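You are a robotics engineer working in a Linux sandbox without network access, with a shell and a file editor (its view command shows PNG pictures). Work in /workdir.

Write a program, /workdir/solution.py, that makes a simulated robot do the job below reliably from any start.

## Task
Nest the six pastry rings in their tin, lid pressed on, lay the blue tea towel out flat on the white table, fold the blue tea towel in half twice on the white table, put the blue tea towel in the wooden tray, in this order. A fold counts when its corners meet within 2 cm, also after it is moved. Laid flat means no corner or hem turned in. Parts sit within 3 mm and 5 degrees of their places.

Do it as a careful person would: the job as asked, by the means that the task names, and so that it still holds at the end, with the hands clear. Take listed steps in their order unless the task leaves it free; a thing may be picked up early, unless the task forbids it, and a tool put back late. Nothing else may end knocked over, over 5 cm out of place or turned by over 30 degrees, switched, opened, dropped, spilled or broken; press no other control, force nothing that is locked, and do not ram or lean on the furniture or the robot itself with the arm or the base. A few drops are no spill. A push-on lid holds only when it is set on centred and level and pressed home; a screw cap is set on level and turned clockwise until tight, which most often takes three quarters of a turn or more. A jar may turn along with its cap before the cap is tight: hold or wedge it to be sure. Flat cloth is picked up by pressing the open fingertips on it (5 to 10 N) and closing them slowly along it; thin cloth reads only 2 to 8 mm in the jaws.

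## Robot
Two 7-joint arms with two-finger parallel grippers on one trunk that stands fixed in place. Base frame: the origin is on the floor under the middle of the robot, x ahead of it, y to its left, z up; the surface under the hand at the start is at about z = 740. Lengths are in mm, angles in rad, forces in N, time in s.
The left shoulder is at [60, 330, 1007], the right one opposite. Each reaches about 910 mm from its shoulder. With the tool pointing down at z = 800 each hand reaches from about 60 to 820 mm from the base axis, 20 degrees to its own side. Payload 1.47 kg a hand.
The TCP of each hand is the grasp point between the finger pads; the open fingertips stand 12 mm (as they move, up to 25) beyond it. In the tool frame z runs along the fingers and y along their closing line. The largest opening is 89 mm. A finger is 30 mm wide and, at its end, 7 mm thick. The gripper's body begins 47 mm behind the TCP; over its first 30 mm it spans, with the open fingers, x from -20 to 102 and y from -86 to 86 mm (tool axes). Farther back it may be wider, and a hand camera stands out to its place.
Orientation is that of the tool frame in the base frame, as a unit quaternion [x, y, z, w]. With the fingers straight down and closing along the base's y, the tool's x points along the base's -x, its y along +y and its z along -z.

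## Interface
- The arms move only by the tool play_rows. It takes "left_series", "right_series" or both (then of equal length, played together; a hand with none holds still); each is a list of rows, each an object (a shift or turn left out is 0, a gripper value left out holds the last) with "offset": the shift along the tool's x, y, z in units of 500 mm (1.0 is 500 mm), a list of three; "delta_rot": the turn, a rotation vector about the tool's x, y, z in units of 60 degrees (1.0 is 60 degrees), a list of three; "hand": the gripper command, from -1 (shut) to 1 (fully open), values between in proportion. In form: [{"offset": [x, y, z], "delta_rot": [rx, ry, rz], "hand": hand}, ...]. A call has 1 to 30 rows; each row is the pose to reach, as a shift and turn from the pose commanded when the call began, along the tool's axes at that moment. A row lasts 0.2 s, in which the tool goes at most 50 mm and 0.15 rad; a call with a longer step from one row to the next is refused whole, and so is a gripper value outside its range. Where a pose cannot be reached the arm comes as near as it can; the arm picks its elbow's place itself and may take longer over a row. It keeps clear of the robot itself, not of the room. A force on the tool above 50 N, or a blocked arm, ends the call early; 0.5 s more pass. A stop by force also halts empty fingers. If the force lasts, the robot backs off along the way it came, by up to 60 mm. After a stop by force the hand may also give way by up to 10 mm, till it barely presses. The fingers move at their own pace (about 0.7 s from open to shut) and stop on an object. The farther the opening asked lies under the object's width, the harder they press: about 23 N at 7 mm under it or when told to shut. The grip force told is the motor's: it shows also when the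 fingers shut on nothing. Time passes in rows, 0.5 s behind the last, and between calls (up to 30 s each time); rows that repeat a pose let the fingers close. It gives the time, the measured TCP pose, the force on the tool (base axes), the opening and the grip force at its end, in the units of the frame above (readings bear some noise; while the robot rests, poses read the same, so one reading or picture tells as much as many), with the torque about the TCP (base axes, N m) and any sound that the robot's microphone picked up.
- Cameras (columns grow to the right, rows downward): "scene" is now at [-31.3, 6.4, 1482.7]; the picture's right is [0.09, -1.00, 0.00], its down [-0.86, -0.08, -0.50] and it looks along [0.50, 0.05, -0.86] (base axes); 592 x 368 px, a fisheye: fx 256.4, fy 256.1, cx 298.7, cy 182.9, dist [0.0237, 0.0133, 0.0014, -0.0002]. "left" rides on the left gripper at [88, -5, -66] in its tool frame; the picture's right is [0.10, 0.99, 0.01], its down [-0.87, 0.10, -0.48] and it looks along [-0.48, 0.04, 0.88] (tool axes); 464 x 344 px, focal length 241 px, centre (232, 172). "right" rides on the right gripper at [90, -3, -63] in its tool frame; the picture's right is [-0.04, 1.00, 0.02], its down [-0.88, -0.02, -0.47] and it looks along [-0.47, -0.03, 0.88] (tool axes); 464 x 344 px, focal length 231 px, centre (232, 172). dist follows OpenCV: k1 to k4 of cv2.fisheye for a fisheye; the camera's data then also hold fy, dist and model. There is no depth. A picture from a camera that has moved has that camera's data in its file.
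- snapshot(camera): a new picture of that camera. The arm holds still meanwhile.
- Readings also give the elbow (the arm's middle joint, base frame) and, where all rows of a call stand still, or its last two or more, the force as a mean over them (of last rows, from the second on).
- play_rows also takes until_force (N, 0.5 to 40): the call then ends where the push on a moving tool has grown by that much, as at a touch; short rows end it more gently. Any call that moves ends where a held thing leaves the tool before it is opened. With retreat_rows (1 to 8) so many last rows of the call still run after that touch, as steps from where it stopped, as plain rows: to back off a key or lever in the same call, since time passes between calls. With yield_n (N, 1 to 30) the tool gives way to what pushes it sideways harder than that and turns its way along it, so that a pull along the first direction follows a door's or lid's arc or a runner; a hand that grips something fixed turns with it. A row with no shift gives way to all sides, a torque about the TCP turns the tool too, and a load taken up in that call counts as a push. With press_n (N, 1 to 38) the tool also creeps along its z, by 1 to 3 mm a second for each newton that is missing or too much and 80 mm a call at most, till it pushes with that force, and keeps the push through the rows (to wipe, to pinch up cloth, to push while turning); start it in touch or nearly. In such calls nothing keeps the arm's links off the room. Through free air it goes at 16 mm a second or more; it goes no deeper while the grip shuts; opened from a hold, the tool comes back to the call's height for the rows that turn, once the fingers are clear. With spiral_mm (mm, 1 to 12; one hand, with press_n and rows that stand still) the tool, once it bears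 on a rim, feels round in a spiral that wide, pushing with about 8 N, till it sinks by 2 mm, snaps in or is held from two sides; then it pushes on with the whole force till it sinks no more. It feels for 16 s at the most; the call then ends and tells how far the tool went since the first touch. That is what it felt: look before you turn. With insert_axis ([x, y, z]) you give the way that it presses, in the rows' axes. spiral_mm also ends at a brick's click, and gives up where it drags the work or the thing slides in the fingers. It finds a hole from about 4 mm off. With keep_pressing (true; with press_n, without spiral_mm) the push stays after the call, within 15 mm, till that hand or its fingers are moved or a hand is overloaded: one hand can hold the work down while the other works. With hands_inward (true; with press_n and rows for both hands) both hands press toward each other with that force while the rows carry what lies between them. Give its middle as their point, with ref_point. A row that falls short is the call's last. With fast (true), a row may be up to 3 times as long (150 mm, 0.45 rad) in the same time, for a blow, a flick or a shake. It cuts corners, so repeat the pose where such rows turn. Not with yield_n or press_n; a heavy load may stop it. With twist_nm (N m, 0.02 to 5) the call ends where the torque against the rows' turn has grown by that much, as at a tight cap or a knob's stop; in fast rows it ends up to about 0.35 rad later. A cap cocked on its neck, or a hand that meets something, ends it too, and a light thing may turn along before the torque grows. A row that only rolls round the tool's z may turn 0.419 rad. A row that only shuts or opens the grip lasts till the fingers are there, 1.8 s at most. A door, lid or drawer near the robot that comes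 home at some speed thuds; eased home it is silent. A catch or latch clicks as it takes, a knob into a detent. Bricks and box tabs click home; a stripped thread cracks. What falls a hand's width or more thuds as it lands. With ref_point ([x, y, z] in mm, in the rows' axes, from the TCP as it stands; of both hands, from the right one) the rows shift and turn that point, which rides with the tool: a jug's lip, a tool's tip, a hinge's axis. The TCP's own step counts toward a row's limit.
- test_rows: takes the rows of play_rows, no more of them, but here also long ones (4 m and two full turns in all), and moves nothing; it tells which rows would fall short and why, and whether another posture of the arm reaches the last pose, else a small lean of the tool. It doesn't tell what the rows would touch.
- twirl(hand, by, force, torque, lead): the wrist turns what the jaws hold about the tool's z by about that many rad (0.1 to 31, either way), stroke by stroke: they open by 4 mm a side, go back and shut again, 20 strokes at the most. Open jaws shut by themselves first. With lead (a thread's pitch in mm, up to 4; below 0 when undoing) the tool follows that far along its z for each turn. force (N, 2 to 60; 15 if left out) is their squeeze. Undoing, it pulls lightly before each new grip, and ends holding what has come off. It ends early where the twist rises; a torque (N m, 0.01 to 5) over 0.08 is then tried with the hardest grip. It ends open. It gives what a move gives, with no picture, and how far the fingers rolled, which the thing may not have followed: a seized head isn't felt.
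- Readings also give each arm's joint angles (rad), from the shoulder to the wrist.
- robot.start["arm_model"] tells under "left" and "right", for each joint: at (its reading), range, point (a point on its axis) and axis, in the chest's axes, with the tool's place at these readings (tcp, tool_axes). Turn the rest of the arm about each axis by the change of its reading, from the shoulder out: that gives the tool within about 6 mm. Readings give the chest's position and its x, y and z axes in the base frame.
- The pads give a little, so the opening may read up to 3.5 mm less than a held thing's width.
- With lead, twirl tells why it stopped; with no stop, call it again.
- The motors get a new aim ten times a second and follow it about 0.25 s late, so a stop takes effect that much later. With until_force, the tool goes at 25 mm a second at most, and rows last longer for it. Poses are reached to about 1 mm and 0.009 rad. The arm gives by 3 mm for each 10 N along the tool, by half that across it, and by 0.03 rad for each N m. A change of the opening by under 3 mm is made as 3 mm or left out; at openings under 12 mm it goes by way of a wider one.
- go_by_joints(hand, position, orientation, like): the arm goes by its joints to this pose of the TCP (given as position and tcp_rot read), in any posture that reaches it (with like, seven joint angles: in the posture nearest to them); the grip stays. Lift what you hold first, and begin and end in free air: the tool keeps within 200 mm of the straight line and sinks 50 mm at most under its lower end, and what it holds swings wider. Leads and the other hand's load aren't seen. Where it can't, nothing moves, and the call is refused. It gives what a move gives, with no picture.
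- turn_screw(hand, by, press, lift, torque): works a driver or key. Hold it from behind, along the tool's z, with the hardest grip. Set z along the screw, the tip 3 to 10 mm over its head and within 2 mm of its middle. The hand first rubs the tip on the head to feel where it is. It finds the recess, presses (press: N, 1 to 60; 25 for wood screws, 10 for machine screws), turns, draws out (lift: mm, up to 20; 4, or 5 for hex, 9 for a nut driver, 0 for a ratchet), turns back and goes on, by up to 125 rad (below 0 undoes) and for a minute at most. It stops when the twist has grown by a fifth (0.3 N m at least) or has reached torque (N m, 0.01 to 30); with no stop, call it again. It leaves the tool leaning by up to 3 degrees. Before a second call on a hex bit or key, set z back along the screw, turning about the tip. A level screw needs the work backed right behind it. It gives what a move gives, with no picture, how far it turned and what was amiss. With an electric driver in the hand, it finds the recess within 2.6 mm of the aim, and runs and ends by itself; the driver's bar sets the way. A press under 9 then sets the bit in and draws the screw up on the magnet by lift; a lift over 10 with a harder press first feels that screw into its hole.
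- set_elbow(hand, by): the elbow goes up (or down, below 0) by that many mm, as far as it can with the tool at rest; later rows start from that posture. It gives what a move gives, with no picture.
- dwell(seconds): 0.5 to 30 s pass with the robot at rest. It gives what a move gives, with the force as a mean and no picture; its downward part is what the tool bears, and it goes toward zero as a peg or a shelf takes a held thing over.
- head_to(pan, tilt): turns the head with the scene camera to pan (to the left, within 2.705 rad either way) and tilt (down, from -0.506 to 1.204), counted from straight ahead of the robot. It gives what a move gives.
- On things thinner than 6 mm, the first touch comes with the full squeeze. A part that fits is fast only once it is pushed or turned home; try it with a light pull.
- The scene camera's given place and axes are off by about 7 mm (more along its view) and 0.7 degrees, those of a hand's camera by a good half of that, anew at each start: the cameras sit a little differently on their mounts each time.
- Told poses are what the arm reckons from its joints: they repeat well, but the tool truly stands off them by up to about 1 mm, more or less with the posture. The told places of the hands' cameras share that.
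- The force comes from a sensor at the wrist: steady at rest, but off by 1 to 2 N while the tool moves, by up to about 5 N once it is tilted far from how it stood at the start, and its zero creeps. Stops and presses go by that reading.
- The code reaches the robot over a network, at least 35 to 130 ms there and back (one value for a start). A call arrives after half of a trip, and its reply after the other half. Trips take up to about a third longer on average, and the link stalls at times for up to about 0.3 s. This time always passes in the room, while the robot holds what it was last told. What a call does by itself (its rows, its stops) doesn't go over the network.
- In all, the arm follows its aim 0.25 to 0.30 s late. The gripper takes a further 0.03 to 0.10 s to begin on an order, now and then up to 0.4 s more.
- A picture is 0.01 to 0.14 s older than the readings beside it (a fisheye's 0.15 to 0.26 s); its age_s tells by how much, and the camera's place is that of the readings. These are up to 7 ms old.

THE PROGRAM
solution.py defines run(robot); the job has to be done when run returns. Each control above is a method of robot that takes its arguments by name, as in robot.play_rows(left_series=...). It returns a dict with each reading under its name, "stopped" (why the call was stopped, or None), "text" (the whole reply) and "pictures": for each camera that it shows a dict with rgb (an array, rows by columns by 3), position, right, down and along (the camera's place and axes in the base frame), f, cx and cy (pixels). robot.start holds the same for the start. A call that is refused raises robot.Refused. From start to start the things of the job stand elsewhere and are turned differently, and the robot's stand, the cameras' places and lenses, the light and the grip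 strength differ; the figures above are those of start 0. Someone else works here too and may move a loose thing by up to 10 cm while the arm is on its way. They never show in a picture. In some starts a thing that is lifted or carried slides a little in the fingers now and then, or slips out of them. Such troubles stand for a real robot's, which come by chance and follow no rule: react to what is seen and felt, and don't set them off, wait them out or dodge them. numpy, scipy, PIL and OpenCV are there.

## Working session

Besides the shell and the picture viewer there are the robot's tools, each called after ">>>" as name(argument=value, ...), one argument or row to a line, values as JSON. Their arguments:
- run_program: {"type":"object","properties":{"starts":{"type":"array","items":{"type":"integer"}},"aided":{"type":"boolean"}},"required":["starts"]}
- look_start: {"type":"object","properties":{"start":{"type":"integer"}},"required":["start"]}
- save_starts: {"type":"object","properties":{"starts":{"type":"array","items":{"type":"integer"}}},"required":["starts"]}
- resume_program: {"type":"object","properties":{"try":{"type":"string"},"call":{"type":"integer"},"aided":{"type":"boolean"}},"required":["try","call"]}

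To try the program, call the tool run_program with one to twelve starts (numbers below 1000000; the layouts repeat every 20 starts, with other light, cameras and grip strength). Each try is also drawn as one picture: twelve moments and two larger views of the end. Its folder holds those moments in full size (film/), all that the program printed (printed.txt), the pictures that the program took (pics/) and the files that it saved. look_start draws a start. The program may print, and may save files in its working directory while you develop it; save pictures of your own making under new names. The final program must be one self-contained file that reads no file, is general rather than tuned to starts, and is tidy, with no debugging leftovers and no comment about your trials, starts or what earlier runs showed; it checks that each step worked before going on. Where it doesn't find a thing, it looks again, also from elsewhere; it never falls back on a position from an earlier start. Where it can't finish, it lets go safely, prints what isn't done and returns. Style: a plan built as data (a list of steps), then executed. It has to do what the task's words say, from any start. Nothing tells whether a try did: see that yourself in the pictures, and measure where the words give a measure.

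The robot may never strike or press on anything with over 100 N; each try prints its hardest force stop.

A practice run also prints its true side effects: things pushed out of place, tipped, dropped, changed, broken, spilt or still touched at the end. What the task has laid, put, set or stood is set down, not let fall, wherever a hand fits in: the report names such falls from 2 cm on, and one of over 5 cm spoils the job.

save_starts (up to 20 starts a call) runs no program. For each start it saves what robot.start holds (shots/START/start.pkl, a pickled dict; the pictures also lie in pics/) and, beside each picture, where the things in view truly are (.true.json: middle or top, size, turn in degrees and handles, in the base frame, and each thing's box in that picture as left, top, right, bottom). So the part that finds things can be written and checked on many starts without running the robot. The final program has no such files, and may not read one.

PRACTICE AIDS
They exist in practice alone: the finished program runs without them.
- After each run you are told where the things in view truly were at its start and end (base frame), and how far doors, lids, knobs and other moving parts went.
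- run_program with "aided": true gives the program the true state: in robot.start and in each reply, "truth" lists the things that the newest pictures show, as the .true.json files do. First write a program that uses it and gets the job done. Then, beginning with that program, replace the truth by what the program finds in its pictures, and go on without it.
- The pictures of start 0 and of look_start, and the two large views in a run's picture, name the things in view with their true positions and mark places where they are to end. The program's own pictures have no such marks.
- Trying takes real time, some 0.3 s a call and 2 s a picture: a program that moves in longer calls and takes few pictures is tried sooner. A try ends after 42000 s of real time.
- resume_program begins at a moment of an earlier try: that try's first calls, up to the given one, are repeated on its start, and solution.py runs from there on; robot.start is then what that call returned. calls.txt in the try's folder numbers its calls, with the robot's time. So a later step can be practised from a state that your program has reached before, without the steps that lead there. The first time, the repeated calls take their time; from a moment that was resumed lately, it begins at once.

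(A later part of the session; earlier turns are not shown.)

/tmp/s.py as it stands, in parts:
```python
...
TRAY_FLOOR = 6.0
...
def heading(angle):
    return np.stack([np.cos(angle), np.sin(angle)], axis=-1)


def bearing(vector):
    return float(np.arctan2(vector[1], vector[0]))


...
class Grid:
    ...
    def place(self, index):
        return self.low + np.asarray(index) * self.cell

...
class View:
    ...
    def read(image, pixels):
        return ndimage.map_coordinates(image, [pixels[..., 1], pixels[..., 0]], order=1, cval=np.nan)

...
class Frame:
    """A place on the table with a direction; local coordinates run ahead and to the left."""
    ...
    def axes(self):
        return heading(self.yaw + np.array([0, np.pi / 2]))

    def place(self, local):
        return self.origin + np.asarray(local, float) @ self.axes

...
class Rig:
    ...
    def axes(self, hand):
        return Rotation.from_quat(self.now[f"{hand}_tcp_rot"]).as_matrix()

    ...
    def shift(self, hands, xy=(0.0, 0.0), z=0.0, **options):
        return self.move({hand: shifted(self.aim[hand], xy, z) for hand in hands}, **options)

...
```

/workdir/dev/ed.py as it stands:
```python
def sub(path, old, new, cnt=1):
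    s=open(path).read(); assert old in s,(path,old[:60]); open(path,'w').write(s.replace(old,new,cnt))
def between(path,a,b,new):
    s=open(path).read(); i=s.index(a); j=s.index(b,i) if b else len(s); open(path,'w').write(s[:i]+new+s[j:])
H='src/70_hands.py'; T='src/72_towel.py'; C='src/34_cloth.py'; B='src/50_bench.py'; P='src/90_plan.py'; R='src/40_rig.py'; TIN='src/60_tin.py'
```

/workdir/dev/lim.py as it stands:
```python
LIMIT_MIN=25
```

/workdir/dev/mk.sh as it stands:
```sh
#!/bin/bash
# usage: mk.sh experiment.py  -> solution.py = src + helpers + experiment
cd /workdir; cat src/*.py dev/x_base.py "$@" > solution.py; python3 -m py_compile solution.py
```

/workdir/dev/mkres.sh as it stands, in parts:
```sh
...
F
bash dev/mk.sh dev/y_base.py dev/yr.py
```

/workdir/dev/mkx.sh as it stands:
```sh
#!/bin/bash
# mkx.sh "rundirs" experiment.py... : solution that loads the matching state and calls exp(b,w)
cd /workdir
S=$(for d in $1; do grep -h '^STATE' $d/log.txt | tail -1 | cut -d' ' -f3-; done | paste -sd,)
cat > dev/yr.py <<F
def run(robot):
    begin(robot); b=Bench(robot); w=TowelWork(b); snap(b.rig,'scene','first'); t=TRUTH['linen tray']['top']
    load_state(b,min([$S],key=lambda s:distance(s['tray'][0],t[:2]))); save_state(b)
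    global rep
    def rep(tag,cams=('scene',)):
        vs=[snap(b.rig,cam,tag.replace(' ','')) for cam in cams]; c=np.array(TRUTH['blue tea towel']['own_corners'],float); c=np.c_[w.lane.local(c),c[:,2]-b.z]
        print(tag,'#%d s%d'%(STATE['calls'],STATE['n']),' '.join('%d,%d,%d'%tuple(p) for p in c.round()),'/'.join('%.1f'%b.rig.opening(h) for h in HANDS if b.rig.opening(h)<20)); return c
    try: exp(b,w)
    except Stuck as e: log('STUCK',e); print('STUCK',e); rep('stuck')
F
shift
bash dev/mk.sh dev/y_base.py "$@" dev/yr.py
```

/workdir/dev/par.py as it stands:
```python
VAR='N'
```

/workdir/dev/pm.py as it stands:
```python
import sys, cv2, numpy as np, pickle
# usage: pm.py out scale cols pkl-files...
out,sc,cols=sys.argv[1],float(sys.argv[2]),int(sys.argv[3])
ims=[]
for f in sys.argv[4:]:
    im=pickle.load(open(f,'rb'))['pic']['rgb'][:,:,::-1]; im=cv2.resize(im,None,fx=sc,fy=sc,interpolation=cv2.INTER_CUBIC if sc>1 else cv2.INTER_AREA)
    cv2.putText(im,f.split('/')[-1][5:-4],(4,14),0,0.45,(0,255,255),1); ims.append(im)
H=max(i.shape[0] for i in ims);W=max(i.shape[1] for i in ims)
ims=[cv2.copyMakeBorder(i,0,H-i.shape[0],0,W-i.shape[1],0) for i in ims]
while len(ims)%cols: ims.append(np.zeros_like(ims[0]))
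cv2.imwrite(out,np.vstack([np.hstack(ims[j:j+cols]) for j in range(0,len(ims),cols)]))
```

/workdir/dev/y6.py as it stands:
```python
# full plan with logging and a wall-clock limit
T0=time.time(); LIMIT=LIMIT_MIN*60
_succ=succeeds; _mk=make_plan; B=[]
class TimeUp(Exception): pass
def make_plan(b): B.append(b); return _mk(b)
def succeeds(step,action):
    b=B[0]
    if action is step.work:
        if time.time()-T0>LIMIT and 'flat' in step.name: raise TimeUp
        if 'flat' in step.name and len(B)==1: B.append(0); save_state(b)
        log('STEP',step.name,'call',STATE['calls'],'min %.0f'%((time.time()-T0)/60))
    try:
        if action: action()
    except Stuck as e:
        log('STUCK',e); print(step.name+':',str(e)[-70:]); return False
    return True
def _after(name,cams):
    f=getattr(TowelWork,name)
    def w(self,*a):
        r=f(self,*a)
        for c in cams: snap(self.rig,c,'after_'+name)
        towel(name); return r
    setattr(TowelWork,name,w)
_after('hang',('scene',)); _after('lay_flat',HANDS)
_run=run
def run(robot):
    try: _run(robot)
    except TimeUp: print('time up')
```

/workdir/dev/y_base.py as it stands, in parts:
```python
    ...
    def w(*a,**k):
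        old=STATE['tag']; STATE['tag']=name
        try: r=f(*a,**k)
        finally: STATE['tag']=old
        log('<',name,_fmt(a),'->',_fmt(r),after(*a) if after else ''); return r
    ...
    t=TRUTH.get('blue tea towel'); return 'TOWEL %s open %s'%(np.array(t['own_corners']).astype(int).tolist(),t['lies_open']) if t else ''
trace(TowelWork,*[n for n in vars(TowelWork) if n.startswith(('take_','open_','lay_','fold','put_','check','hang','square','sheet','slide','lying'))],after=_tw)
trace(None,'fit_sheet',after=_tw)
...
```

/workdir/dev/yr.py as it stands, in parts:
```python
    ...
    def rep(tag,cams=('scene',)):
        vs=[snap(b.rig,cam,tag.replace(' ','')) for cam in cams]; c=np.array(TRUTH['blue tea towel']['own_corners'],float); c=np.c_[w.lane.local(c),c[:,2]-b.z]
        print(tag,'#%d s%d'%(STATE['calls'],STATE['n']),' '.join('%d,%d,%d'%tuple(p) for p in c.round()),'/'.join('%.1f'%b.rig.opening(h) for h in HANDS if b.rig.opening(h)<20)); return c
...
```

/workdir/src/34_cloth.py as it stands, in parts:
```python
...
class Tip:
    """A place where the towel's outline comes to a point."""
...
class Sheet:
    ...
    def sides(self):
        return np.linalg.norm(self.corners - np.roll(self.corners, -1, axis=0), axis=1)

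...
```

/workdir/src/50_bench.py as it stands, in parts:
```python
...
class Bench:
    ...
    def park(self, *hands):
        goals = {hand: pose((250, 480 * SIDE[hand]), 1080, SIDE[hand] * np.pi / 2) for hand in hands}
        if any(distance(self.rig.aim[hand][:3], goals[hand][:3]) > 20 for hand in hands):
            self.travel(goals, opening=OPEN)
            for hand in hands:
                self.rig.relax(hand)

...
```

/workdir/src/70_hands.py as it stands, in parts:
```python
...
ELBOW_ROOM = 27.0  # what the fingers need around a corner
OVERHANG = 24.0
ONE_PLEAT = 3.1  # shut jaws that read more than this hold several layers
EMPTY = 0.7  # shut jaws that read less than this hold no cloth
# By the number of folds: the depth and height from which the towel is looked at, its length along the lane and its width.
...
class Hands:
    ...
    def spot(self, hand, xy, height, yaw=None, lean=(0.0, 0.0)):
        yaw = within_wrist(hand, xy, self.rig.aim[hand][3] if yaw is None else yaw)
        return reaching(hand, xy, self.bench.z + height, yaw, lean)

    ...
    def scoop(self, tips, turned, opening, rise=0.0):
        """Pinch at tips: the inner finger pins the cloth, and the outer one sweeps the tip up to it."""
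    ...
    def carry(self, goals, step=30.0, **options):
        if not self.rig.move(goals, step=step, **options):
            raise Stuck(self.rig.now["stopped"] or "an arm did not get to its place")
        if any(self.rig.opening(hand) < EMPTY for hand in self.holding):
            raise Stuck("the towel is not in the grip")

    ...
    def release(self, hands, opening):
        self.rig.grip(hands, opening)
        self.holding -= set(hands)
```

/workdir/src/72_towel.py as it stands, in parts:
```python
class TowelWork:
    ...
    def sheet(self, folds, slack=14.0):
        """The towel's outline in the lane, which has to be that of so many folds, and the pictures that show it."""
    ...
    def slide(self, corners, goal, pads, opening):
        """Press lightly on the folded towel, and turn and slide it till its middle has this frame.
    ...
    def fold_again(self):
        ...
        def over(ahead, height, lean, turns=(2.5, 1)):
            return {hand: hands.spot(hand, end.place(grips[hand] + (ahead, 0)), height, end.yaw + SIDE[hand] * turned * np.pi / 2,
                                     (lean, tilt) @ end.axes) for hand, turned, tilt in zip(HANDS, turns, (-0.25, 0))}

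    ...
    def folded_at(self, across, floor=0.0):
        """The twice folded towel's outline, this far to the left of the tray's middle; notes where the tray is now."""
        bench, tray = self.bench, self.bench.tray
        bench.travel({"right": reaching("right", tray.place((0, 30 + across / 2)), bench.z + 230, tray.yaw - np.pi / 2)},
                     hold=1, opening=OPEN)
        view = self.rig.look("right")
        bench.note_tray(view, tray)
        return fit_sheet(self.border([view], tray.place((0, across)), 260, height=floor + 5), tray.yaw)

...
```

View /workdir/view/a.png

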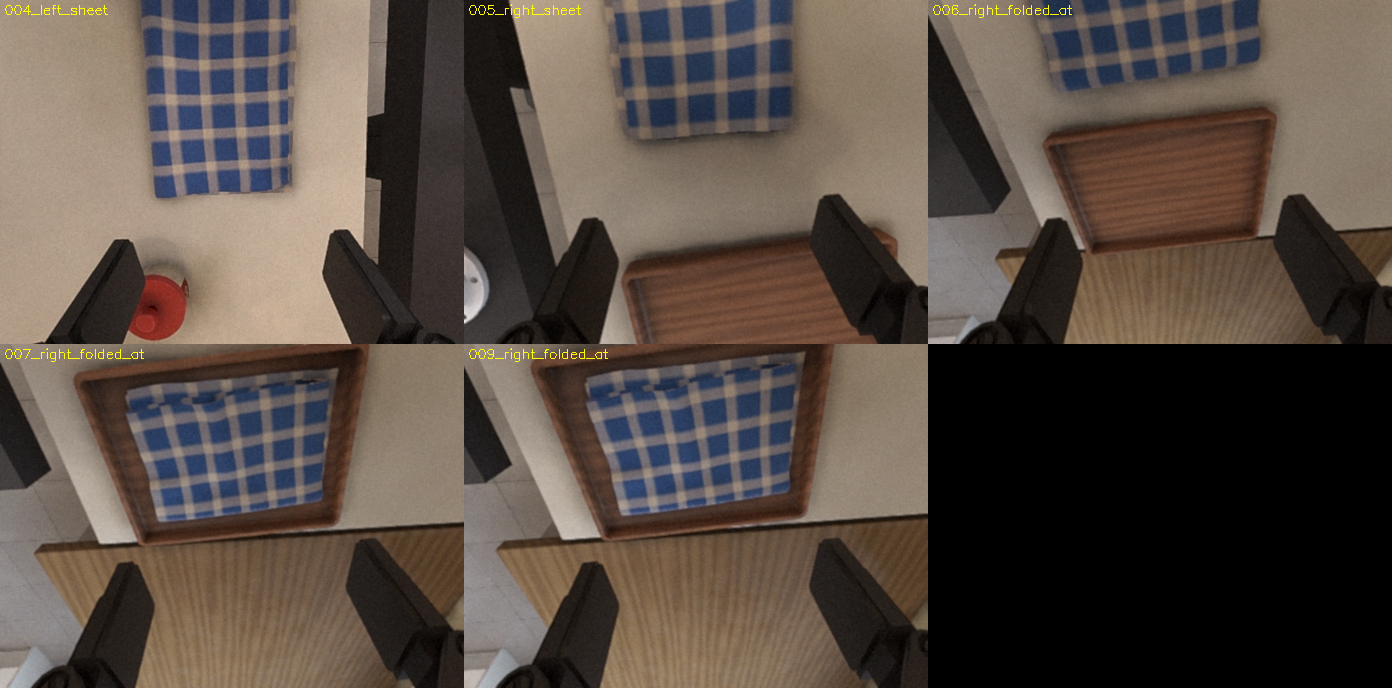

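```bash
cd /workdir && cat > /tmp/e1.py <<'E'
exec(open('dev/ed.py').read())
sub(T,'30 + across / 2','70 + 0.6 * across')
E
python3 /tmp/e1.py && cat > dev/z17.py <<'E'
def exp(b,w):
    rig,hands,lane,tray=b.rig,w.hands,w.lane,b.tray
    c=w.sheet(2)[0].corners; b.park('left')
    w.slide(c,Frame(tray.place((0,242)),tray.yaw-np.pi/2),{'right':0},80)
    near,far=w.folded_at(242).corners[:2]; tray=b.tray
    hands.carry({'left':hands.spot('left',lane.place((330,0)),130,0.3*np.pi,(-0.55,-0.85))},step=45); rep('slid',('left',))
    tip=Tip((near + far) / 2, heading(bearing(far - near) + np.pi / 2), np.pi)
    hands.scoop({'right':tip},2,OP,RISE); rep('scooped',('left',))
    def over(y,height,lean=0.0):
        return hands.spot("right", tray.place((0,y)), TRAY_FLOOR + height, tray.yaw - np.pi, -lean * tray.axes[1])
    for p in PATH:
        hands.carry({"right": over(*p)},step=15); rep('trail',('left',))
    hands.release(['right'],30)
    rig.shift(['right'],z=35,opening=60); b.park('left')
    print(w.folded_at(0,6).sides.round()); rep('end',('right',))
E
echo 'OP,RISE=38,4; PATH=((170,70,0.2),(70,75,0.2),(20,65,0.2),(-25,45,0.3),(-58,16,0.4))' > dev/par.py
bash dev/mkx.sh runs/051_start8 dev/par.py dev/z17.py
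```

```text
(no output)
```

>>> resume_program(
  try="058_start8",
  call=337,
  aided=true,
)

```text
start 8: the program ran to its end; ended at 688 s after 33 calls; force stops 0; side effects: none; picture: runs/064_start8/film.png
truly, at the start (base frame, mm): smallest pastry ring middle [474.0, 29.0, 749.0], turned -151.0 degrees; very small pastry ring middle [306.0, 112.0, 749.0], turned 53.0 degrees; small pastry ring middle [300.0, -129.0, 749.0], turned 176.0 degrees; medium pastry ring middle [362.0, 27.0, 749.0], turned 71.0 degrees; large pastry ring middle [490.0, -241.0, 749.0], turned -107.0 degrees; largest pastry ring middle [308.0, -233.0, 749.0], turned 128.0 degrees; tin lid middle [352.0, 178.0, 748.0], turned 179.0 degrees; blue tea towel middle [499.0, -67.0, 759.0], its own corners [[614.0, 8.0, 740.0], [578.0, -75.0, 742.0], [382.0, -146.0, 735.0], [582.0, -14.0, 783.0]], 16% lying open; white table top [566.0, 264.0, 734.0], turned -90.0 degrees; linen tray top [441.0, -435.0, 740.0], turned -87.0 degrees; ring tin middle [479.0, 169.0, 753.0], turned -139.0 degrees; green t-shirt middle [456.0, 444.0, 763.0], its own corners (two of the hem, then the upper outer ends) [[508.0, 386.0, 736.0], [419.0, 423.0, 736.0], [519.0, 503.0, 736.0], [503.0, 461.0, 771.0]], the middle of its top edge [492.0, 469.0, 764.0], 22% lying open; wooden tray middle [441.0, -435.0, 749.0], turned -87.0 degrees
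truly, at the end (base frame, mm): tin lid middle [481.0, 170.0, 779.0], turned 179.0 degrees; blue tea towel middle [442.0, -420.0, 745.0], its own corners [[328.0, -355.0, 756.0], [331.0, -338.0, 752.0], [337.0, -333.0, 767.0], [330.0, -356.0, 754.0]], 26% lying open; white table top [566.0, 264.0, 734.0], turned -90.0 degrees; linen tray top [441.0, -435.0, 740.0], turned -87.0 degrees; wooden tray middle [441.0, -435.0, 749.0], turned -87.0 degrees; green t-shirt middle [456.0, 444.0, 763.0], its own corners (two of the hem, then the upper outer ends) [[508.0, 386.0, 736.0], [419.0, 423.0, 736.0], [519.0, 503.0, 736.0], [503.0, 461.0, 771.0]], the middle of its top edge [492.0, 469.0, 764.0], 22% lying open
slid #13 s5 78,-32,14 77,-34,6 81,-21,1 78,-34,12 
scooped #17 s6 75,-38,14 74,-37,6 77,-24,1 75,-40,12 6.1
trail #19 s7 87,-83,12 86,-74,6 89,-61,1 87,-85,10 6.1
trail #21 s8 96,-167,9 97,-155,7 101,-143,1 97,-168,7 6.1
trail #23 s9 99,-198,19 99,-190,4 104,-176,0 100,-200,17 6.1
trail #25 s10 103,-256,29 108,-252,36 113,-245,47 105,-257,25 6.1
trail #27 s11 103,-268,22 106,-251,17 112,-246,32 105,-269,19 6.1
[248. 185. 234. 178.]
end #33 s13 103,-268,21 106,-251,17 112,-246,32 105,-269,19
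```

```bash
cd /workdir && python3 dev/pm.py view/a.png 0.8 4 runs/064_start8/snap_0{05,06,07,08,09,10,11,12}*.pkl
```

```text
(no output)
```

View /workdir/view/a.png

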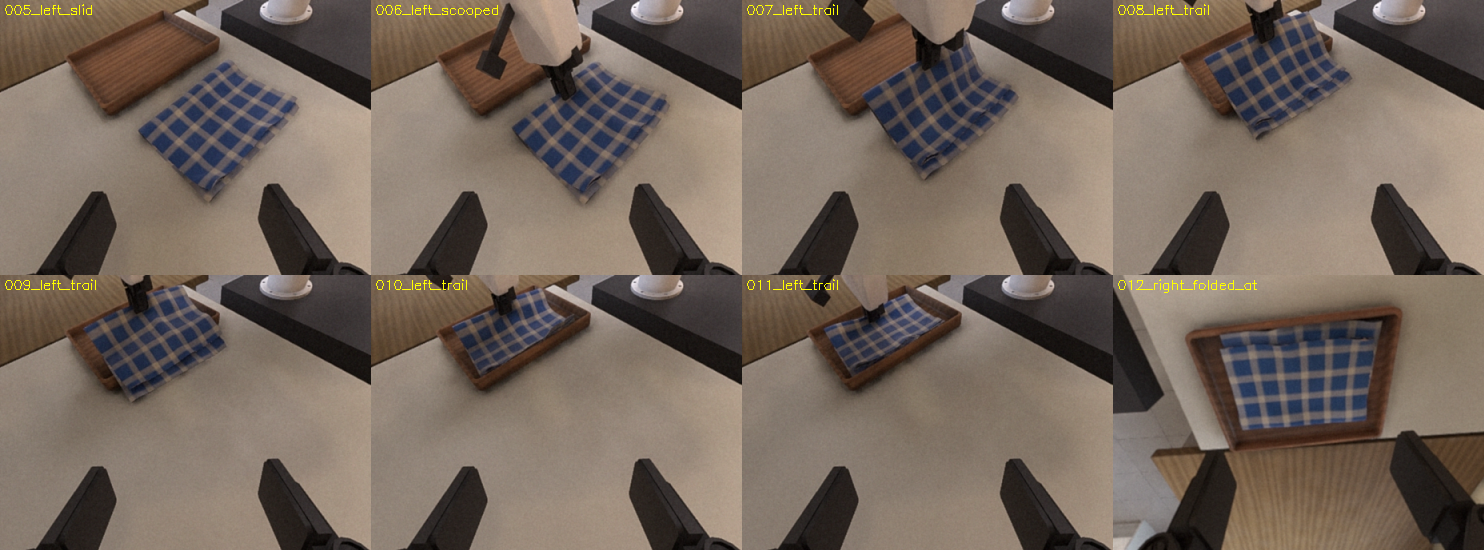

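```bash
cd /workdir && ls runs/058_start8 | grep -v pkl; grep -n "grips = " runs/058_start8/*.py src/72_towel.py src_bak057/72_towel.py; python3 dev/lg.py runs/058_start8 | tail -8; nproc
```

```text
calls.txt
film
film.png
log.txt
pics
printed.txt
solution.py
runs/058_start8/solution.py:1593:        grips = {"left": np.array([22, width - 31]), "right": np.array([37, edge.local(beside)[0] - 3])}
src/72_towel.py:309:        grips = {"left": np.array([22, width - 31]), "right": np.array([37, edge.local(beside)[0] - 3])}
src_bak057/72_towel.py:292:        grips = {"left": np.array([28, width - 28]), "right": np.array([45, edge.local(beside)[0]])}
s18 scoop {L:(209,152 to-136 a1.57)},1.50,46,1.50) (2.70,2.70)
s20 lying_end (.) -> F(94,-103 -1.6) T 323,-90,160 98,-104,7 86,-100,1 323,-96,150 open 0.37
s22 press {R:(93,-103 to44 a1.57)}) (69.50,0)
s25 fit_sheet 85,-105 258,-109 259,128 91,127 sides[172,237,167,231] flaw9.4) T 91,-103,13 95,-104,5 83,-99,1 96,-103,11 open 0.26
s27 fit_sheet 86,-105 258,-109 259,128 92,127 sides[171,237,167,231] flaw7.5) T 91,-103,13 95,-104,5 83,-99,1 96,-103,11 open 0.26
s29 fit_sheet 0,-40 143,-42 150,194 1,194 sides[142,236,149,234] flaw4.9) T -22,-35,10 -18,-34,-1 -26,-30,-9 -17,-35,9 open 0.26
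   #86 right (row 4: the arm would meet the robot's body; short by 17.0 mm and 0.105 rad)
s31 STUCK an arm did not get to its place
2
```

```bash
cd /workdir && cat > /tmp/e1.py <<'E'
exec(open('dev/ed.py').read())
sub(H,'''OVERHANG = 24.0
''','''OVERHANG = 24.0
SURPLUS = 7.0  # the upper half is laid this much long: it draws back when the towel is lifted by its crease
''')
sub(T,'grips[hand] + (ahead, 0))','grips[hand] + (ahead - SURPLUS, 0))')
sub('dev/y_base.py',"'sheet','slide','lying'","'sheet','slide','lying'")
E
python3 /tmp/e1.py; bash dev/mk.sh dev/y_base.py dev/lim.py dev/y6.py
```

```text
(no output)
```

>>> run_program(
  starts=[30,31,32,35,41,45,43,47],
  aided=true,
)

```text
start 30: the program ran to its end; ended at 522 s after 276 calls; force stops 0; side effects: none; picture: runs/065_start30/film.png
truly, at the start (base frame, mm): smallest pastry ring middle [294.0, -119.0, 763.0], turned -157.0 degrees; very small pastry ring middle [364.0, -86.0, 763.0], turned 152.0 degrees; small pastry ring middle [524.0, 116.0, 763.0], turned -133.0 degrees; medium pastry ring middle [355.0, -296.0, 763.0], turned -104.0 degrees; large pastry ring middle [273.0, -365.0, 763.0], turned -139.0 degrees; largest pastry ring middle [357.0, -389.0, 763.0], turned -74.0 degrees; tin lid middle [416.0, 15.0, 762.0], turned 115.0 degrees; blue tea towel middle [555.0, -281.0, 770.0], its own corners [[648.0, -175.0, 749.0], [645.0, -254.0, 776.0], [447.0, -386.0, 751.0], [611.0, -255.0, 786.0]], 19% lying open; white table top [651.0, 106.0, 748.0], turned -97.0 degrees; linen tray top [411.0, -588.0, 754.0], turned -100.0 degrees; ring tin middle [551.0, 29.0, 767.0], turned -68.0 degrees; wooden tray middle [411.0, -588.0, 763.0], turned -100.0 degrees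; green t-shirt middle [564.0, 298.0, 776.0], its own corners (two of the hem, then the upper outer ends) [[608.0, 234.0, 750.0], [525.0, 282.0, 749.0], [635.0, 349.0, 749.0], [613.0, 309.0, 784.0]], the middle of its top edge [604.0, 319.0, 777.0], 22% lying open
truly, at the end (base frame, mm): tin lid middle [555.0, 28.0, 792.0], turned 119.0 degrees; blue tea towel middle [562.0, -224.0, 772.0], its own corners [[478.0, -152.0, 749.0], [586.0, -262.0, 749.0], [616.0, -195.0, 749.0], [457.0, -229.0, 749.0]], 16% lying open; white table top [651.0, 106.0, 748.0], turned -97.0 degrees; linen tray top [411.0, -588.0, 754.0], turned -100.0 degrees; wooden tray middle [411.0, -588.0, 763.0], turned -100.0 degrees
press the lid on: a part was not in the grip
lay the towel out flat: the towel's lowest corner did not come to lie in the open
time up

start 31: the program ran to its end; ended at 647 s after 322 calls; force stops 0; side effects: none; picture: runs/065_start31/film.png
truly, at the start (base frame, mm): smallest pastry ring middle [465.0, 265.0, 748.0], turned -40.0 degrees; very small pastry ring middle [307.0, 222.0, 748.0], turned -88.0 degrees; small pastry ring middle [463.0, 19.0, 748.0], turned -161.0 degrees; medium pastry ring middle [334.0, -43.0, 748.0], turned 29.0 degrees; large pastry ring middle [349.0, -108.0, 748.0], turned 42.0 degrees; largest pastry ring middle [367.0, -189.0, 748.0], turned -27.0 degrees; tin lid middle [405.0, 120.0, 747.0], turned 2.0 degrees; blue tea towel middle [547.0, -86.0, 753.0], its own corners [[629.0, 32.0, 735.0], [657.0, -62.0, 734.0], [446.0, -185.0, 734.0], [561.0, -93.0, 792.0]], 20% lying open; white table top [611.0, 288.0, 733.0], turned -85.0 degrees; linen tray top [567.0, -378.0, 739.0], turned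 -78.0 degrees; ring tin middle [513.0, 174.0, 752.0], turned -108.0 degrees; wooden tray middle [567.0, -378.0, 748.0], turned -78.0 degrees; green t-shirt middle [487.0, 459.0, 761.0], its own corners (two of the hem, then the upper outer ends) [[544.0, 405.0, 735.0], [453.0, 435.0, 734.0], [546.0, 523.0, 734.0], [533.0, 479.0, 769.0]], the middle of its top edge [522.0, 487.0, 762.0], 22% lying open
truly, at the end (base frame, mm): tin lid middle [514.0, 175.0, 777.0], turned 3.0 degrees; blue tea towel middle [572.0, -43.0, 734.0], its own corners [[788.0, 151.0, 739.0], [816.0, -173.0, 752.0], [356.0, -240.0, 734.0], [322.0, 87.0, 739.0]], 99% lying open; white table top [611.0, 288.0, 733.0], turned -85.0 degrees; linen tray top [567.0, -378.0, 739.0], turned -78.0 degrees; green t-shirt middle [487.0, 459.0, 761.0], its own corners (two of the hem, then the upper outer ends) [[544.0, 405.0, 735.0], [453.0, 435.0, 734.0], [546.0, 523.0, 734.0], [533.0, 479.0, 769.0]], the middle of its top edge [522.0, 487.0, 762.0], 22% lying open
lay the towel out flat: no short edge of the towel showed
lay the towel out flat: the towel's lowest corner did not come to lie in the open
lay the towel out flat: the towel does not lie flat
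time up

start 32: the program ran to its end; ended at 708 s after 369 calls; force stops 1, the hardest at 50 N; side effects: none; picture: runs/065_start32/film.png
truly, at the start (base frame, mm): smallest pastry ring middle [496.0, 101.0, 748.0], turned 93.0 degrees; very small pastry ring middle [382.0, -237.0, 748.0], turned -166.0 degrees; small pastry ring middle [597.0, 5.0, 748.0], turned 66.0 degrees; medium pastry ring middle [436.0, 31.0, 748.0], turned -80.0 degrees; large pastry ring middle [455.0, -59.0, 748.0], turned -5.0 degrees; largest pastry ring middle [370.0, -331.0, 748.0], turned -97.0 degrees; tin lid middle [509.0, 193.0, 747.0], turned -103.0 degrees; blue tea towel middle [641.0, -216.0, 755.0], its own corners [[739.0, -103.0, 754.0], [744.0, -202.0, 734.0], [547.0, -325.0, 734.0], [575.0, -144.0, 760.0]], 23% lying open; white table top [728.0, 169.0, 733.0], turned -95.0 degrees; linen tray top [590.0, -509.0, 739.0], turned -100.0 degrees; wooden tray middle [590.0, -509.0, 748.0], turned -100.0 degrees; ring tin middle [611.0, 84.0, 752.0], turned -134.0 degrees
truly, at the end (base frame, mm): tin lid middle [616.0, 82.0, 777.0], turned -103.0 degrees; blue tea towel middle [594.0, -503.0, 745.0], its own corners [[525.0, -407.0, 748.0], [497.0, -405.0, 740.0], [501.0, -401.0, 744.0], [504.0, -400.0, 752.0]], 25% lying open; white table top [728.0, 169.0, 733.0], turned -95.0 degrees; linen tray top [590.0, -509.0, 739.0], turned -100.0 degrees
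nest the smallest ring: a part was not in the grip
lay the towel out flat: no short edge of the towel showed
Done.

start 35: the program ran to its end; ended at 676 s after 375 calls; force stops 0; side effects: none; picture: runs/065_start35/film.png
truly, at the start (base frame, mm): smallest pastry ring middle [318.0, -199.0, 745.0], turned -40.0 degrees; very small pastry ring middle [436.0, 339.0, 745.0], turned 92.0 degrees; small pastry ring middle [350.0, 280.0, 745.0], turned -139.0 degrees; medium pastry ring middle [350.0, -51.0, 745.0], turned -81.0 degrees; large pastry ring middle [351.0, 147.0, 745.0], turned -122.0 degrees; largest pastry ring middle [386.0, -219.0, 745.0], turned -85.0 degrees; tin lid middle [523.0, 127.0, 744.0], turned 103.0 degrees; blue tea towel middle [544.0, -58.0, 753.0], its own corners [[619.0, 41.0, 731.0], [642.0, -49.0, 732.0], [440.0, -174.0, 731.0], [608.0, -9.0, 786.0]], 19% lying open; white table top [558.0, 334.0, 730.0], turned -85.0 degrees; linen tray top [563.0, -342.0, 736.0], turned -70.0 degrees; ring tin middle [466.0, 236.0, 749.0], turned -56.0 degrees; wooden tray middle [563.0, -342.0, 745.0], turned -70.0 degrees; green t-shirt middle [433.0, 504.0, 758.0], its own corners (two of the hem, then the upper outer ends) [[490.0, 451.0, 732.0], [398.0, 480.0, 731.0], [491.0, 569.0, 731.0], [478.0, 525.0, 767.0]], the middle of its top edge [467.0, 532.0, 759.0], 22% lying open
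truly, at the end (base frame, mm): tin lid middle [469.0, 235.0, 774.0], turned 103.0 degrees; blue tea towel middle [458.0, 6.0, 746.0], its own corners [[480.0, 75.0, 731.0], [496.0, -53.0, 731.0], [676.0, -5.0, 737.0], [432.0, -70.0, 743.0]], 26% lying open; white table top [558.0, 334.0, 730.0], turned -85.0 degrees; linen tray top [563.0, -342.0, 736.0], turned -70.0 degrees; green t-shirt middle [433.0, 504.0, 758.0], its own corners (two of the hem, then the upper outer ends) [[490.0, 451.0, 732.0], [398.0, 480.0, 731.0], [491.0, 569.0, 731.0], [478.0, 525.0, 767.0]], the middle of its top edge [467.0, 532.0, 759.0], 22% lying open
nest the large ring: a part was not in the grip
lay the towel out flat: the towel is not in the grip
fold the towel in half again: an arm did not get to its place
fold the towel in half: the towel does not lie squarely folded
lay the towel out flat: the towel does not lie flat
lay the towel out flat: the towel is not in sight
lay the towel out flat: no short edge of the towel showed
time up

start 41: the program ran to its end; ended at 630 s after 305 calls; force stops 2, the hardest at 50 N; side effects: none; picture: runs/065_start41/film.png
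truly, at the start (base frame, mm): smallest pastry ring middle [216.0, -105.0, 754.0], turned 157.0 degrees; very small pastry ring middle [342.0, 108.0, 754.0], turned 133.0 degrees; small pastry ring middle [484.0, 111.0, 754.0], turned -119.0 degrees; medium pastry ring middle [306.0, -34.0, 754.0], turned 166.0 degrees; large pastry ring middle [354.0, 206.0, 754.0], turned -99.0 degrees; largest pastry ring middle [328.0, -202.0, 754.0], turned -94.0 degrees; tin lid middle [383.0, 297.0, 753.0], turned -33.0 degrees; blue tea towel middle [469.0, -25.0, 763.0], its own corners [[562.0, 70.0, 740.0], [576.0, -19.0, 740.0], [366.0, -115.0, 740.0], [527.0, 20.0, 782.0]], 18% lying open; white table top [580.0, 320.0, 739.0], turned -94.0 degrees; linen tray top [425.0, -375.0, 745.0], turned -96.0 degrees; ring tin middle [486.0, 218.0, 758.0], turned -150.0 degrees; green t-shirt middle [484.0, 508.0, 767.0], its own corners (two of the hem, then the upper outer ends) [[531.0, 446.0, 740.0], [446.0, 490.0, 740.0], [551.0, 562.0, 740.0], [532.0, 521.0, 775.0]], the middle of its top edge [522.0, 530.0, 768.0], 22% lying open; wooden tray middle [425.0, -375.0, 754.0], turned -96.0 degrees
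truly, at the end (base frame, mm): tin lid middle [487.0, 218.0, 783.0], turned -33.0 degrees; blue tea towel middle [427.0, -15.0, 754.0], its own corners [[442.0, -71.0, 740.0], [609.0, -38.0, 740.0], [233.0, 6.0, 740.0], [397.0, 52.0, 757.0]], 29% lying open; white table top [580.0, 320.0, 739.0], turned -94.0 degrees; linen tray top [425.0, -375.0, 745.0], turned -96.0 degrees; wooden tray middle [425.0, -375.0, 754.0], turned -96.0 degrees; green t-shirt middle [484.0, 508.0, 767.0], its own corners (two of the hem, then the upper outer ends) [[531.0, 446.0, 740.0], [446.0, 490.0, 740.0], [551.0, 562.0, 740.0], [532.0, 521.0, 775.0]], the middle of its top edge [522.0, 530.0, 768.0], 22% lying open
lay the towel out flat: no short edge of the towel showed
lay the towel out flat: no short edge of the towel showed
time up

start 45: the program ran to its end; ended at 651 s after 356 calls; force stops 0; side effects: none; picture: runs/065_start45/film.png
truly, at the start (base frame, mm): smallest pastry ring middle [494.0, -46.0, 745.0], turned -124.0 degrees; very small pastry ring middle [404.0, -17.0, 745.0], turned 89.0 degrees; small pastry ring middle [413.0, -287.0, 745.0], turned -68.0 degrees; medium pastry ring middle [441.0, -185.0, 745.0], turned -72.0 degrees; large pastry ring middle [603.0, 31.0, 745.0], turned 87.0 degrees; largest pastry ring middle [478.0, -303.0, 745.0], turned -103.0 degrees; tin lid middle [455.0, 276.0, 744.0], turned -19.0 degrees; blue tea towel middle [604.0, -164.0, 755.0], its own corners [[694.0, -71.0, 731.0], [698.0, -166.0, 731.0], [481.0, -225.0, 731.0], [682.0, -138.0, 763.0]], 18% lying open; white table top [734.0, 210.0, 730.0], turned -94.0 degrees; linen tray top [579.0, -485.0, 736.0], turned -92.0 degrees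; wooden tray middle [579.0, -485.0, 745.0], turned -92.0 degrees; ring tin middle [637.0, 119.0, 749.0], turned -105.0 degrees; green t-shirt middle [639.0, 398.0, 759.0], its own corners (two of the hem, then the upper outer ends) [[686.0, 336.0, 732.0], [601.0, 380.0, 731.0], [707.0, 452.0, 731.0], [687.0, 411.0, 767.0]], the middle of its top edge [678.0, 420.0, 759.0], 22% lying open
truly, at the end (base frame, mm): tin lid middle [641.0, 121.0, 774.0], turned -20.0 degrees; blue tea towel middle [575.0, -454.0, 741.0], its own corners [[468.0, -373.0, 739.0], [490.0, -386.0, 739.0], [471.0, -373.0, 737.0], [455.0, -373.0, 751.0]], 26% lying open; white table top [734.0, 210.0, 730.0], turned -94.0 degrees; linen tray top [579.0, -483.0, 736.0], turned -92.0 degrees
nest the largest ring: a part did not arrive in the grip
Done.

start 43: the program ran to its end; ended at 617 s after 305 calls; force stops 0; side effects: none; picture: runs/065_start43/film.png
truly, at the start (base frame, mm): smallest pastry ring middle [644.0, 36.0, 759.0], turned -161.0 degrees; very small pastry ring middle [348.0, 234.0, 759.0], turned -179.0 degrees; small pastry ring middle [403.0, 197.0, 759.0], turned -147.0 degrees; medium pastry ring middle [417.0, -45.0, 759.0], turned 40.0 degrees; large pastry ring middle [375.0, -262.0, 759.0], turned 9.0 degrees; largest pastry ring middle [452.0, -274.0, 759.0], turned -81.0 degrees; tin lid middle [428.0, 104.0, 758.0], turned -98.0 degrees; blue tea towel middle [574.0, -76.0, 766.0], its own corners [[654.0, 28.0, 745.0], [672.0, -65.0, 757.0], [457.0, -170.0, 745.0], [617.0, -34.0, 790.0]], 20% lying open; white table top [621.0, 264.0, 744.0], turned -85.0 degrees; linen tray top [575.0, -458.0, 750.0], turned -86.0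 degrees; ring tin middle [527.0, 166.0, 763.0], turned -84.0 degrees; green t-shirt middle [497.0, 435.0, 772.0], its own corners (two of the hem, then the upper outer ends) [[553.0, 381.0, 746.0], [462.0, 411.0, 745.0], [555.0, 499.0, 745.0], [542.0, 455.0, 780.0]], the middle of its top edge [531.0, 463.0, 773.0], 22% lying open
truly, at the end (base frame, mm): tin lid middle [531.0, 165.0, 788.0], turned -98.0 degrees; blue tea towel middle [639.0, -90.0, 756.0], its own corners [[588.0, 56.0, 745.0], [695.0, 102.0, 775.0], [477.0, -231.0, 752.0], [637.0, -224.0, 784.0]], 38% lying open; white table top [621.0, 264.0, 744.0], turned -85.0 degrees; linen tray top [575.0, -458.0, 750.0], turned -86.0 degrees; green t-shirt middle [497.0, 435.0, 772.0], its own corners (two of the hem, then the upper outer ends) [[553.0, 381.0, 746.0], [462.0, 411.0, 745.0], [555.0, 499.0, 745.0], [542.0, 455.0, 780.0]], the middle of its top edge [531.0, 463.0, 773.0], 22% lying open
lay the towel out flat: the towel is not in the grip
lay the towel out flat: no corner of the towel was found
time up

start 47: the program ran to its end; ended at 515 s after 261 calls; force stops 0; side effects: none; picture: runs/065_start47/film.png
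truly, at the start (base frame, mm): smallest pastry ring middle [542.0, 335.0, 761.0], turned 7.0 degrees; very small pastry ring middle [401.0, 57.0, 761.0], turned 99.0 degrees; small pastry ring middle [461.0, 86.0, 761.0], turned -35.0 degrees; medium pastry ring middle [510.0, 115.0, 761.0], turned 61.0 degrees; large pastry ring middle [478.0, -6.0, 761.0], turned -131.0 degrees; largest pastry ring middle [453.0, 320.0, 761.0], turned -83.0 degrees; tin lid middle [454.0, -132.0, 760.0], turned 143.0 degrees; blue tea towel middle [638.0, -27.0, 770.0], its own corners [[717.0, 69.0, 747.0], [748.0, -14.0, 752.0], [527.0, -114.0, 747.0], [668.0, 11.0, 790.0]], 19% lying open; white table top [683.0, 363.0, 746.0], turned -86.0 degrees; linen tray top [563.0, -339.0, 752.0], turned -82.0 degrees; ring tin middle [591.0, 266.0, 765.0], turned -54.0 degrees; green t-shirt middle [561.0, 534.0, 775.0], its own corners (two of the hem, then the upper outer ends) [[616.0, 480.0, 748.0], [526.0, 511.0, 747.0], [620.0, 598.0, 747.0], [606.0, 554.0, 783.0]], the middle of its top edge [595.0, 562.0, 775.0], 22% lying open; wooden tray middle [563.0, -339.0, 761.0], turned -82.0 degrees
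truly, at the end (base frame, mm): tin lid middle [592.0, 267.0, 790.0], turned 143.0 degrees; blue tea towel middle [594.0, -3.0, 761.0], its own corners [[768.0, 80.0, 747.0], [635.0, 74.0, 754.0], [679.0, -67.0, 751.0], [428.0, -53.0, 747.0]], 27% lying open; white table top [683.0, 363.0, 746.0], turned -86.0 degrees; linen tray top [563.0, -339.0, 752.0], turned -82.0 degrees; green t-shirt middle [561.0, 534.0, 775.0], its own corners (two of the hem, then the upper outer ends) [[616.0, 480.0, 748.0], [526.0, 511.0, 747.0], [620.0, 598.0, 747.0], [606.0, 554.0, 783.0]], the middle of its top edge [595.0, 562.0, 775.0], 22% lying open
lay the towel out flat: the fingers closed on something other than the towel
lay the towel out flat: no short edge of the towel showed
lay the towel out flat: no short edge of the towel showed
time up
```

```bash
cd /workdir; python3 dev/lg.py runs/065_start{32,45,35}
```

```text
== runs/065_start32
s48 STEP lay the towel out flat call 176 min 6
s51 scoop {R:(192,-186 to54 a1.68)},0,52) (88.40,2.90)
s54 scoop {L:(86,86 to-68 a1.35)},2,52) (2.10,2.90)
s54 stretch 480) -> 472.19 (2.10,2.90)
s55 STUCK no short edge of the towel showed
s55 STEP lay the towel out flat call 211 min 12
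s58 scoop {L:(209,151 to-94 a1.31)},0,52) (2.10,88.90)
s61 scoop {R:(188,-73 to82 a1.28)},2,52) (2.10,2.10)
s61 stretch 480) -> 480.20 (2.10,2.10)
s63 scoop {R:(174,118 to-21 a1.57)},1,52) (2.10,2.30)
s63 stretch 265) -> 243.80 (2.10,2.30)
s65 hanging_width (.) -> 273.06 
s65 stretch 265) -> 265.20 (2.10,2.30)
s67 hanging_width (.) -> 324.59 
s69 scoop {L:(302,131 to-143 a1.61),R:(281,-192 to128 a1.65)},1,44) (2.30,2.10)
s69 take_corners .),1) -> True T 156,154,0 128,-146,29 252,-163,37 267,109,16 open 0.52
s69 stretch 300) -> 265.18 (2.30,2.10)
s72 T lay_flat 22,161,1 27,-167,0 493,-161,0 484,158,0 open 0.99 top 742.0 sides [327,466,319,462]
s74 fit_sheet 29,-165 493,-158 494,160 22,164 sides[463,318,472,329] flaw11.3) T 22,161,1 27,-167,0 493,-161,0 484,158,0 open 0.99
s74 press {L:(21,164 to-50 a1.57),R:(492,-158 to130 a1.57)}) (0,0)
s74 press {L:(494,159 to-141 a1.57),R:(29,-165 to41 a1.57)}) (0,0)
s76 fit_sheet 32,-162 494,-162 501,160 28,167 sides[462,322,473,329] flaw8.4) T 27,163,1 29,-166,0 495,-165,0 498,156,0 open 0.99
s76 square_up (.) T 27,163,1 29,-166,0 495,-165,0 498,156,0 open 0.99
s78 fit_sheet 32,-163 494,-162 501,160 29,167 sides[462,322,473,330] flaw8.6) T 27,163,1 29,-166,0 495,-165,0 498,156,0 open 0.99
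s78 STEP fold the towel in half call 290 min 25
s80 fit_sheet 32,-163 494,-162 501,160 28,167 sides[462,321,473,330] flaw8.5) T 27,163,1 29,-166,0 495,-165,0 498,156,0 open 0.99
s80 gather (2.30,2.30)
s82 fit_sheet 90,-161 320,-166 329,163 93,171 sides[229,329,236,332] flaw10.2) T 96,168,8 89,-160,2 91,-164,1 96,167,6 open 0.51
s82 STEP fold the towel in half again call 304 min 26
s84 fit_sheet 90,-162 319,-166 329,163 93,171 sides[229,329,236,332] flaw11.2) T 96,168,8 89,-160,2 91,-164,1 96,167,6 open 0.51
s86 fit_sheet 8,-180 240,-161 213,168 -2,151 sides[233,330,215,331] flaw14.0) T -20,146,0 12,-179,2 13,-182,1 -19,144,-1 open 0.51
s86 clasp R,[347.5,6.2],[-0.1,-1.0],-3.23) (88.90,2.90)
s86 scoop {L:(213,168 to-136 a1.57)},1.50,46,1.50) (3.60,2.90)
s88 lying_end (.) -> F(81,-108 -10.8) T 327,-74,165 105,-108,3 96,-107,3 323,-81,161 open 0.37
s88 press {R:(80,-108 to29 a1.57)}) (69.70,0)
s90 fit_sheet 68,-101 237,-130 278,108 109,125 sides[171,241,170,228] flaw7.6) T 72,-98,9 85,-108,0 78,-104,0 71,-100,8 open 0.26
s90 STEP put the towel in the tray call 338 min 31
s94 fit_sheet 69,-99 238,-130 277,106 109,125 sides[171,240,169,227] flaw7.4) T 72,-98,9 85,-108,0 78,-104,0 71,-100,8 open 0.26
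s95 fit_sheet 180,-199 409,-149 378,-39 137,-6 sides[234,113,244,197] flaw30.8) T 173,-20,6 145,-52,0 145,-44,0 147,-36,11 open 0.26
s95 scoop {R:(294,-173 to97 a3.14)},2,56,4) (88.90,4.70)
s96 fit_sheet 149,-404 367,-441 405,-270 169,-235 sides[219,174,238,170] flaw10.5) T 196,-246,14 168,-247,6 171,-242,10 174,-241,19 open 0.25
s96 press {R:(169,-234 to-58 a1.57)}) (88.90,0)
s96 press {R:(405,-270 to-151 a1.57)}) (88.90,0)
s97 fit_sheet 149,-404 369,-441 404,-271 170,-235 sides[222,174,236,171] flaw11.2) T 196,-246,14 168,-247,6 171,-242,10 174,-241,18 open 0.25
s97 STEP clear the hands call 368 min 34
== runs/065_start45
s50 STEP lay the towel out flat call 197 min 7
s53 scoop {R:(128,-97 to-5 a1.07)},0,52) (88.80,2.30)
s56 scoop {L:(93,73 to-102 a0.54)},2,52) (2.10,2.10)
s56 stretch 480) -> 480.54 (2.10,2.10)
s58 scoop {L:(190,-132 to3 a1.66)},1,52) (2.80,2.10)
s58 stretch 265) -> 236.91 (2.80,2.30)
s60 hanging_width (.) -> 179.88 
s60 stretch 265) -> 264.22 (2.80,2.30)
s62 hanging_width (.) -> 258.06 
s64 scoop {L:(285,176 to-139 a1.61),R:(281,-146 to131 a1.63)},1,44) (1.60,2.30)
s64 take_corners .),1) -> True T 251,154,30 250,-122,18 65,-134,14 105,136,2 open 0.5
s64 stretch 300) -> 286.91 (1.60,2.30)
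s67 T lay_flat 492,156,10 495,-156,0 45,-195,10 29,126,0 open 0.99 top 750.0 sides [311,452,321,464]
s69 fit_sheet 41,-195 506,-166 493,157 28,137 sides[465,323,465,332] flaw14.6) T 492,156,10 495,-156,0 45,-195,10 29,126,0 open 0.99
s69 press {L:(493,156 to-137 a1.57),R:(40,-195 to43 a1.57)}) (0,0)
s69 press {L:(28,137 to-47 a1.57),R:(505,-166 to133 a1.57)}) (0,0)
s71 fit_sheet 46,-196 511,-169 496,160 26,135 sides[466,329,469,331] flaw8.6) T 500,159,5 500,-156,0 48,-200,7 28,129,0 open 1.0
s71 square_up (.) T 500,159,5 500,-156,0 48,-200,7 28,129,0 open 1.0
s73 fit_sheet 45,-196 512,-170 496,160 27,135 sides[467,330,468,331] flaw9.3) T 500,159,5 500,-156,0 48,-200,7 28,129,0 open 1.0
s73 STEP fold the towel in half call 277 min 19
s75 fit_sheet 44,-196 512,-169 495,160 28,135 sides[468,329,467,331] flaw9.4) T 500,159,5 500,-156,0 48,-200,7 28,129,0 open 1.0
s75 gather (2.30,2.30)
s77 fit_sheet 90,-168 321,-165 326,163 92,169 sides[230,328,234,336] flaw8.7) T 95,169,0 109,-147,7 94,-167,19 94,160,2 open 0.51
s77 STEP fold the towel in half again call 291 min 21
s79 fit_sheet 90,-168 321,-166 325,162 92,169 sides[231,328,233,336] flaw8.9) T 95,169,0 109,-147,7 94,-167,19 94,160,2 open 0.51
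s81 fit_sheet 1,-177 205,-176 209,156 0,157 sides[203,332,208,333] flaw6.7) T -11,157,-15 -8,-156,6 -25,-177,8 -20,148,-10 open 0.51
s81 clasp R,[356.3,42.1],[-0.1,-1.0],-3.22) (88.80,3.20)
s81 scoop {L:(209,155 to-140 a1.57)},1.50,46,1.50) (2.30,3.20)
s83 lying_end (.) -> F(73,-128 -5.8) T 325,-96,157 99,-111,2 94,-133,0 325,-89,161 open 0.38
s83 press {R:(73,-127 to35 a1.57)}) (69.70,0)
s85 fit_sheet 61,-136 233,-152 256,85 88,106 sides[172,238,169,243] flaw10.4) T 69,-133,1 82,-111,2 71,-131,0 69,-134,6 open 0.26
s85 STEP put the towel in the tray call 325 min 25
s89 fit_sheet 62,-137 233,-152 255,86 88,105 sides[172,237,168,243] flaw10.6) T 69,-133,1 82,-111,2 71,-131,0 69,-134,6 open 0.26
s90 fit_sheet 115,-196 353,-174 340,-4 101,-24 sides[239,170,240,172] flaw7.7) T 106,-28,2 130,-37,2 108,-30,0 106,-30,6 open 0.26
s90 scoop {R:(234,-184 to91 a3.14)},2,56,4) (88.30,14)
s91 fit_sheet 131,-414 361,-409 364,-241 122,-254 sides[229,167,241,159] flaw6.3) T 128,-251,13 153,-256,12 130,-250,13 127,-254,20 open 0.25
s91 press {R:(122,-254 to-46 a1.57)}) (88.30,0)
s91 press {R:(363,-240 to-138 a1.57)}) (88.30,0)
s92 fit_sheet 123,-408 357,-405 360,-239 112,-252 sides[234,166,249,157] flaw6.8) T 125,-248,8 148,-259,8 128,-248,6 112,-249,20 open 0.26
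s92 STEP clear the hands call 355 min 29
== runs/065_start35
s47 STEP lay the towel out flat call 166 min 5
s50 STUCK the towel is not in the grip
s50 STEP lay the towel out flat call 177 min 6
s53 scoop {R:(185,-171 to30 a1.51)},0,52) (88.30,1.90)
s56 scoop {L:(122,62 to-83 a1.37)},2,52) (1.90,1.90)
s56 stretch 480) -> 479.75 (1.90,1.90)
s58 scoop {L:(196,-133 to15 a1.59)},1,52) (2.90,1.90)
s58 stretch 265) -> 239.94 (2.90,1.90)
s60 hanging_width (.) -> 268.65 
s60 stretch 265) -> 265.15 (2.90,1.90)
s62 hanging_width (.) -> 318.12 
s64 scoop {L:(290,169 to-130 a1.65),R:(283,-153 to139 a1.60)},1,44) (1.90,1.90)
s64 take_corners .),1) -> True T 266,141,31 255,-127,20 130,-160,17 100,133,15 open 0.51
s64 stretch 300) -> 288.41 (1.90,1.90)
s67 T lay_flat 492,161,7 481,-154,1 20,-157,9 31,165,13 open 0.99 top 743.0 sides [315,461,322,460]
s69 fit_sheet 13,-161 481,-154 489,163 21,179 sides[467,316,468,339] flaw11.9) T 492,161,7 481,-154,1 20,-157,9 31,165,13 open 0.99
s69 press {L:(488,162 to-132 a1.57),R:(12,-160 to50 a1.57)}) (0,0)
s69 press {L:(20,178 to-41 a1.57),R:(480,-154 to140 a1.57)}) (0,0)
s71 fit_sheet 13,-160 482,-156 489,163 21,179 sides[470,319,468,339] flaw7.1) T 494,161,1 484,-159,1 19,-158,6 25,172,9 open 0.99
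s71 square_up (.) T 494,161,1 484,-159,1 19,-158,6 25,172,9 open 0.99
s73 fit_sheet 13,-160 482,-156 489,163 21,179 sides[469,318,468,338] flaw7.2) T 494,161,1 484,-159,1 19,-158,6 25,172,9 open 0.99
s73 STEP fold the towel in half call 259 min 18
s75 fit_sheet 13,-160 482,-156 490,163 20,179 sides[469,318,468,338] flaw7.5) T 494,161,1 484,-159,1 19,-158,6 25,172,9 open 0.99
s75 gather (2.40,2.40)
s77 fit_sheet 86,-170 320,-166 322,161 87,166 sides[232,326,234,335] flaw8.5) T 93,166,1 97,-160,11 96,-167,18 93,160,11 open 0.51
s77 STEP fold the towel in half again call 273 min 20
s79 fit_sheet 86,-170 320,-166 322,161 87,167 sides[233,327,234,335] flaw8.5) T 93,166,1 97,-160,11 96,-167,18 93,160,11 open 0.51
s81 fit_sheet 1,-177 208,-178 212,156 1,157 sides[207,334,210,333] flaw6.6) T -15,155,-10 -19,-167,-3 -23,-175,0 -21,149,2 open 0.51
   #285 right (row 4: the arm would meet the other arm; short by 4.0 mm and 0.052 rad)
s81 STUCK an arm did not get to its place
s83 fit_sheet 2,-176 209,-178 214,156 -0,156 sides[207,333,213,332] flaw6.6) T -15,155,-10 -19,-167,-3 -23,-175,0 -21,149,2 open 0.51
s83 STUCK the towel does not lie squarely folded
s85 fit_sheet 2,-176 210,-176 214,157 1,157 sides[208,333,213,334] flaw7.3) T -15,155,-10 -19,-167,-3 -23,-175,0 -21,149,2 open 0.51
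s85 STUCK the towel does not lie flat
s85 STEP lay the towel out flat call 294 min 21
s88 scoop {R:(213,-178 to141 a1.56)},0,52) (88.80,3.20)
s90 STUCK the towel is not in sight
s90 STEP lay the towel out flat call 314 min 24
s93 scoop {L:(416,36 to-143 a1.63)},0,52) (2.90,88.80)
s96 scoop {R:(198,0 to88 a1.19)},2,52) (2.90,2.40)
s96 stretch 297) -> 241.93 (2.90,2.40)
s98 scoop {R:(221,-12 to13 a1.50)},0,52) (88.80,2.40)
s101 scoop {L:(83,7 to-57 a1.70)},2,52) (3.20,2.40)
s101 stretch 480) -> 405.56 (3.20,2.40)
s102 STUCK no short edge of the towel showed
```

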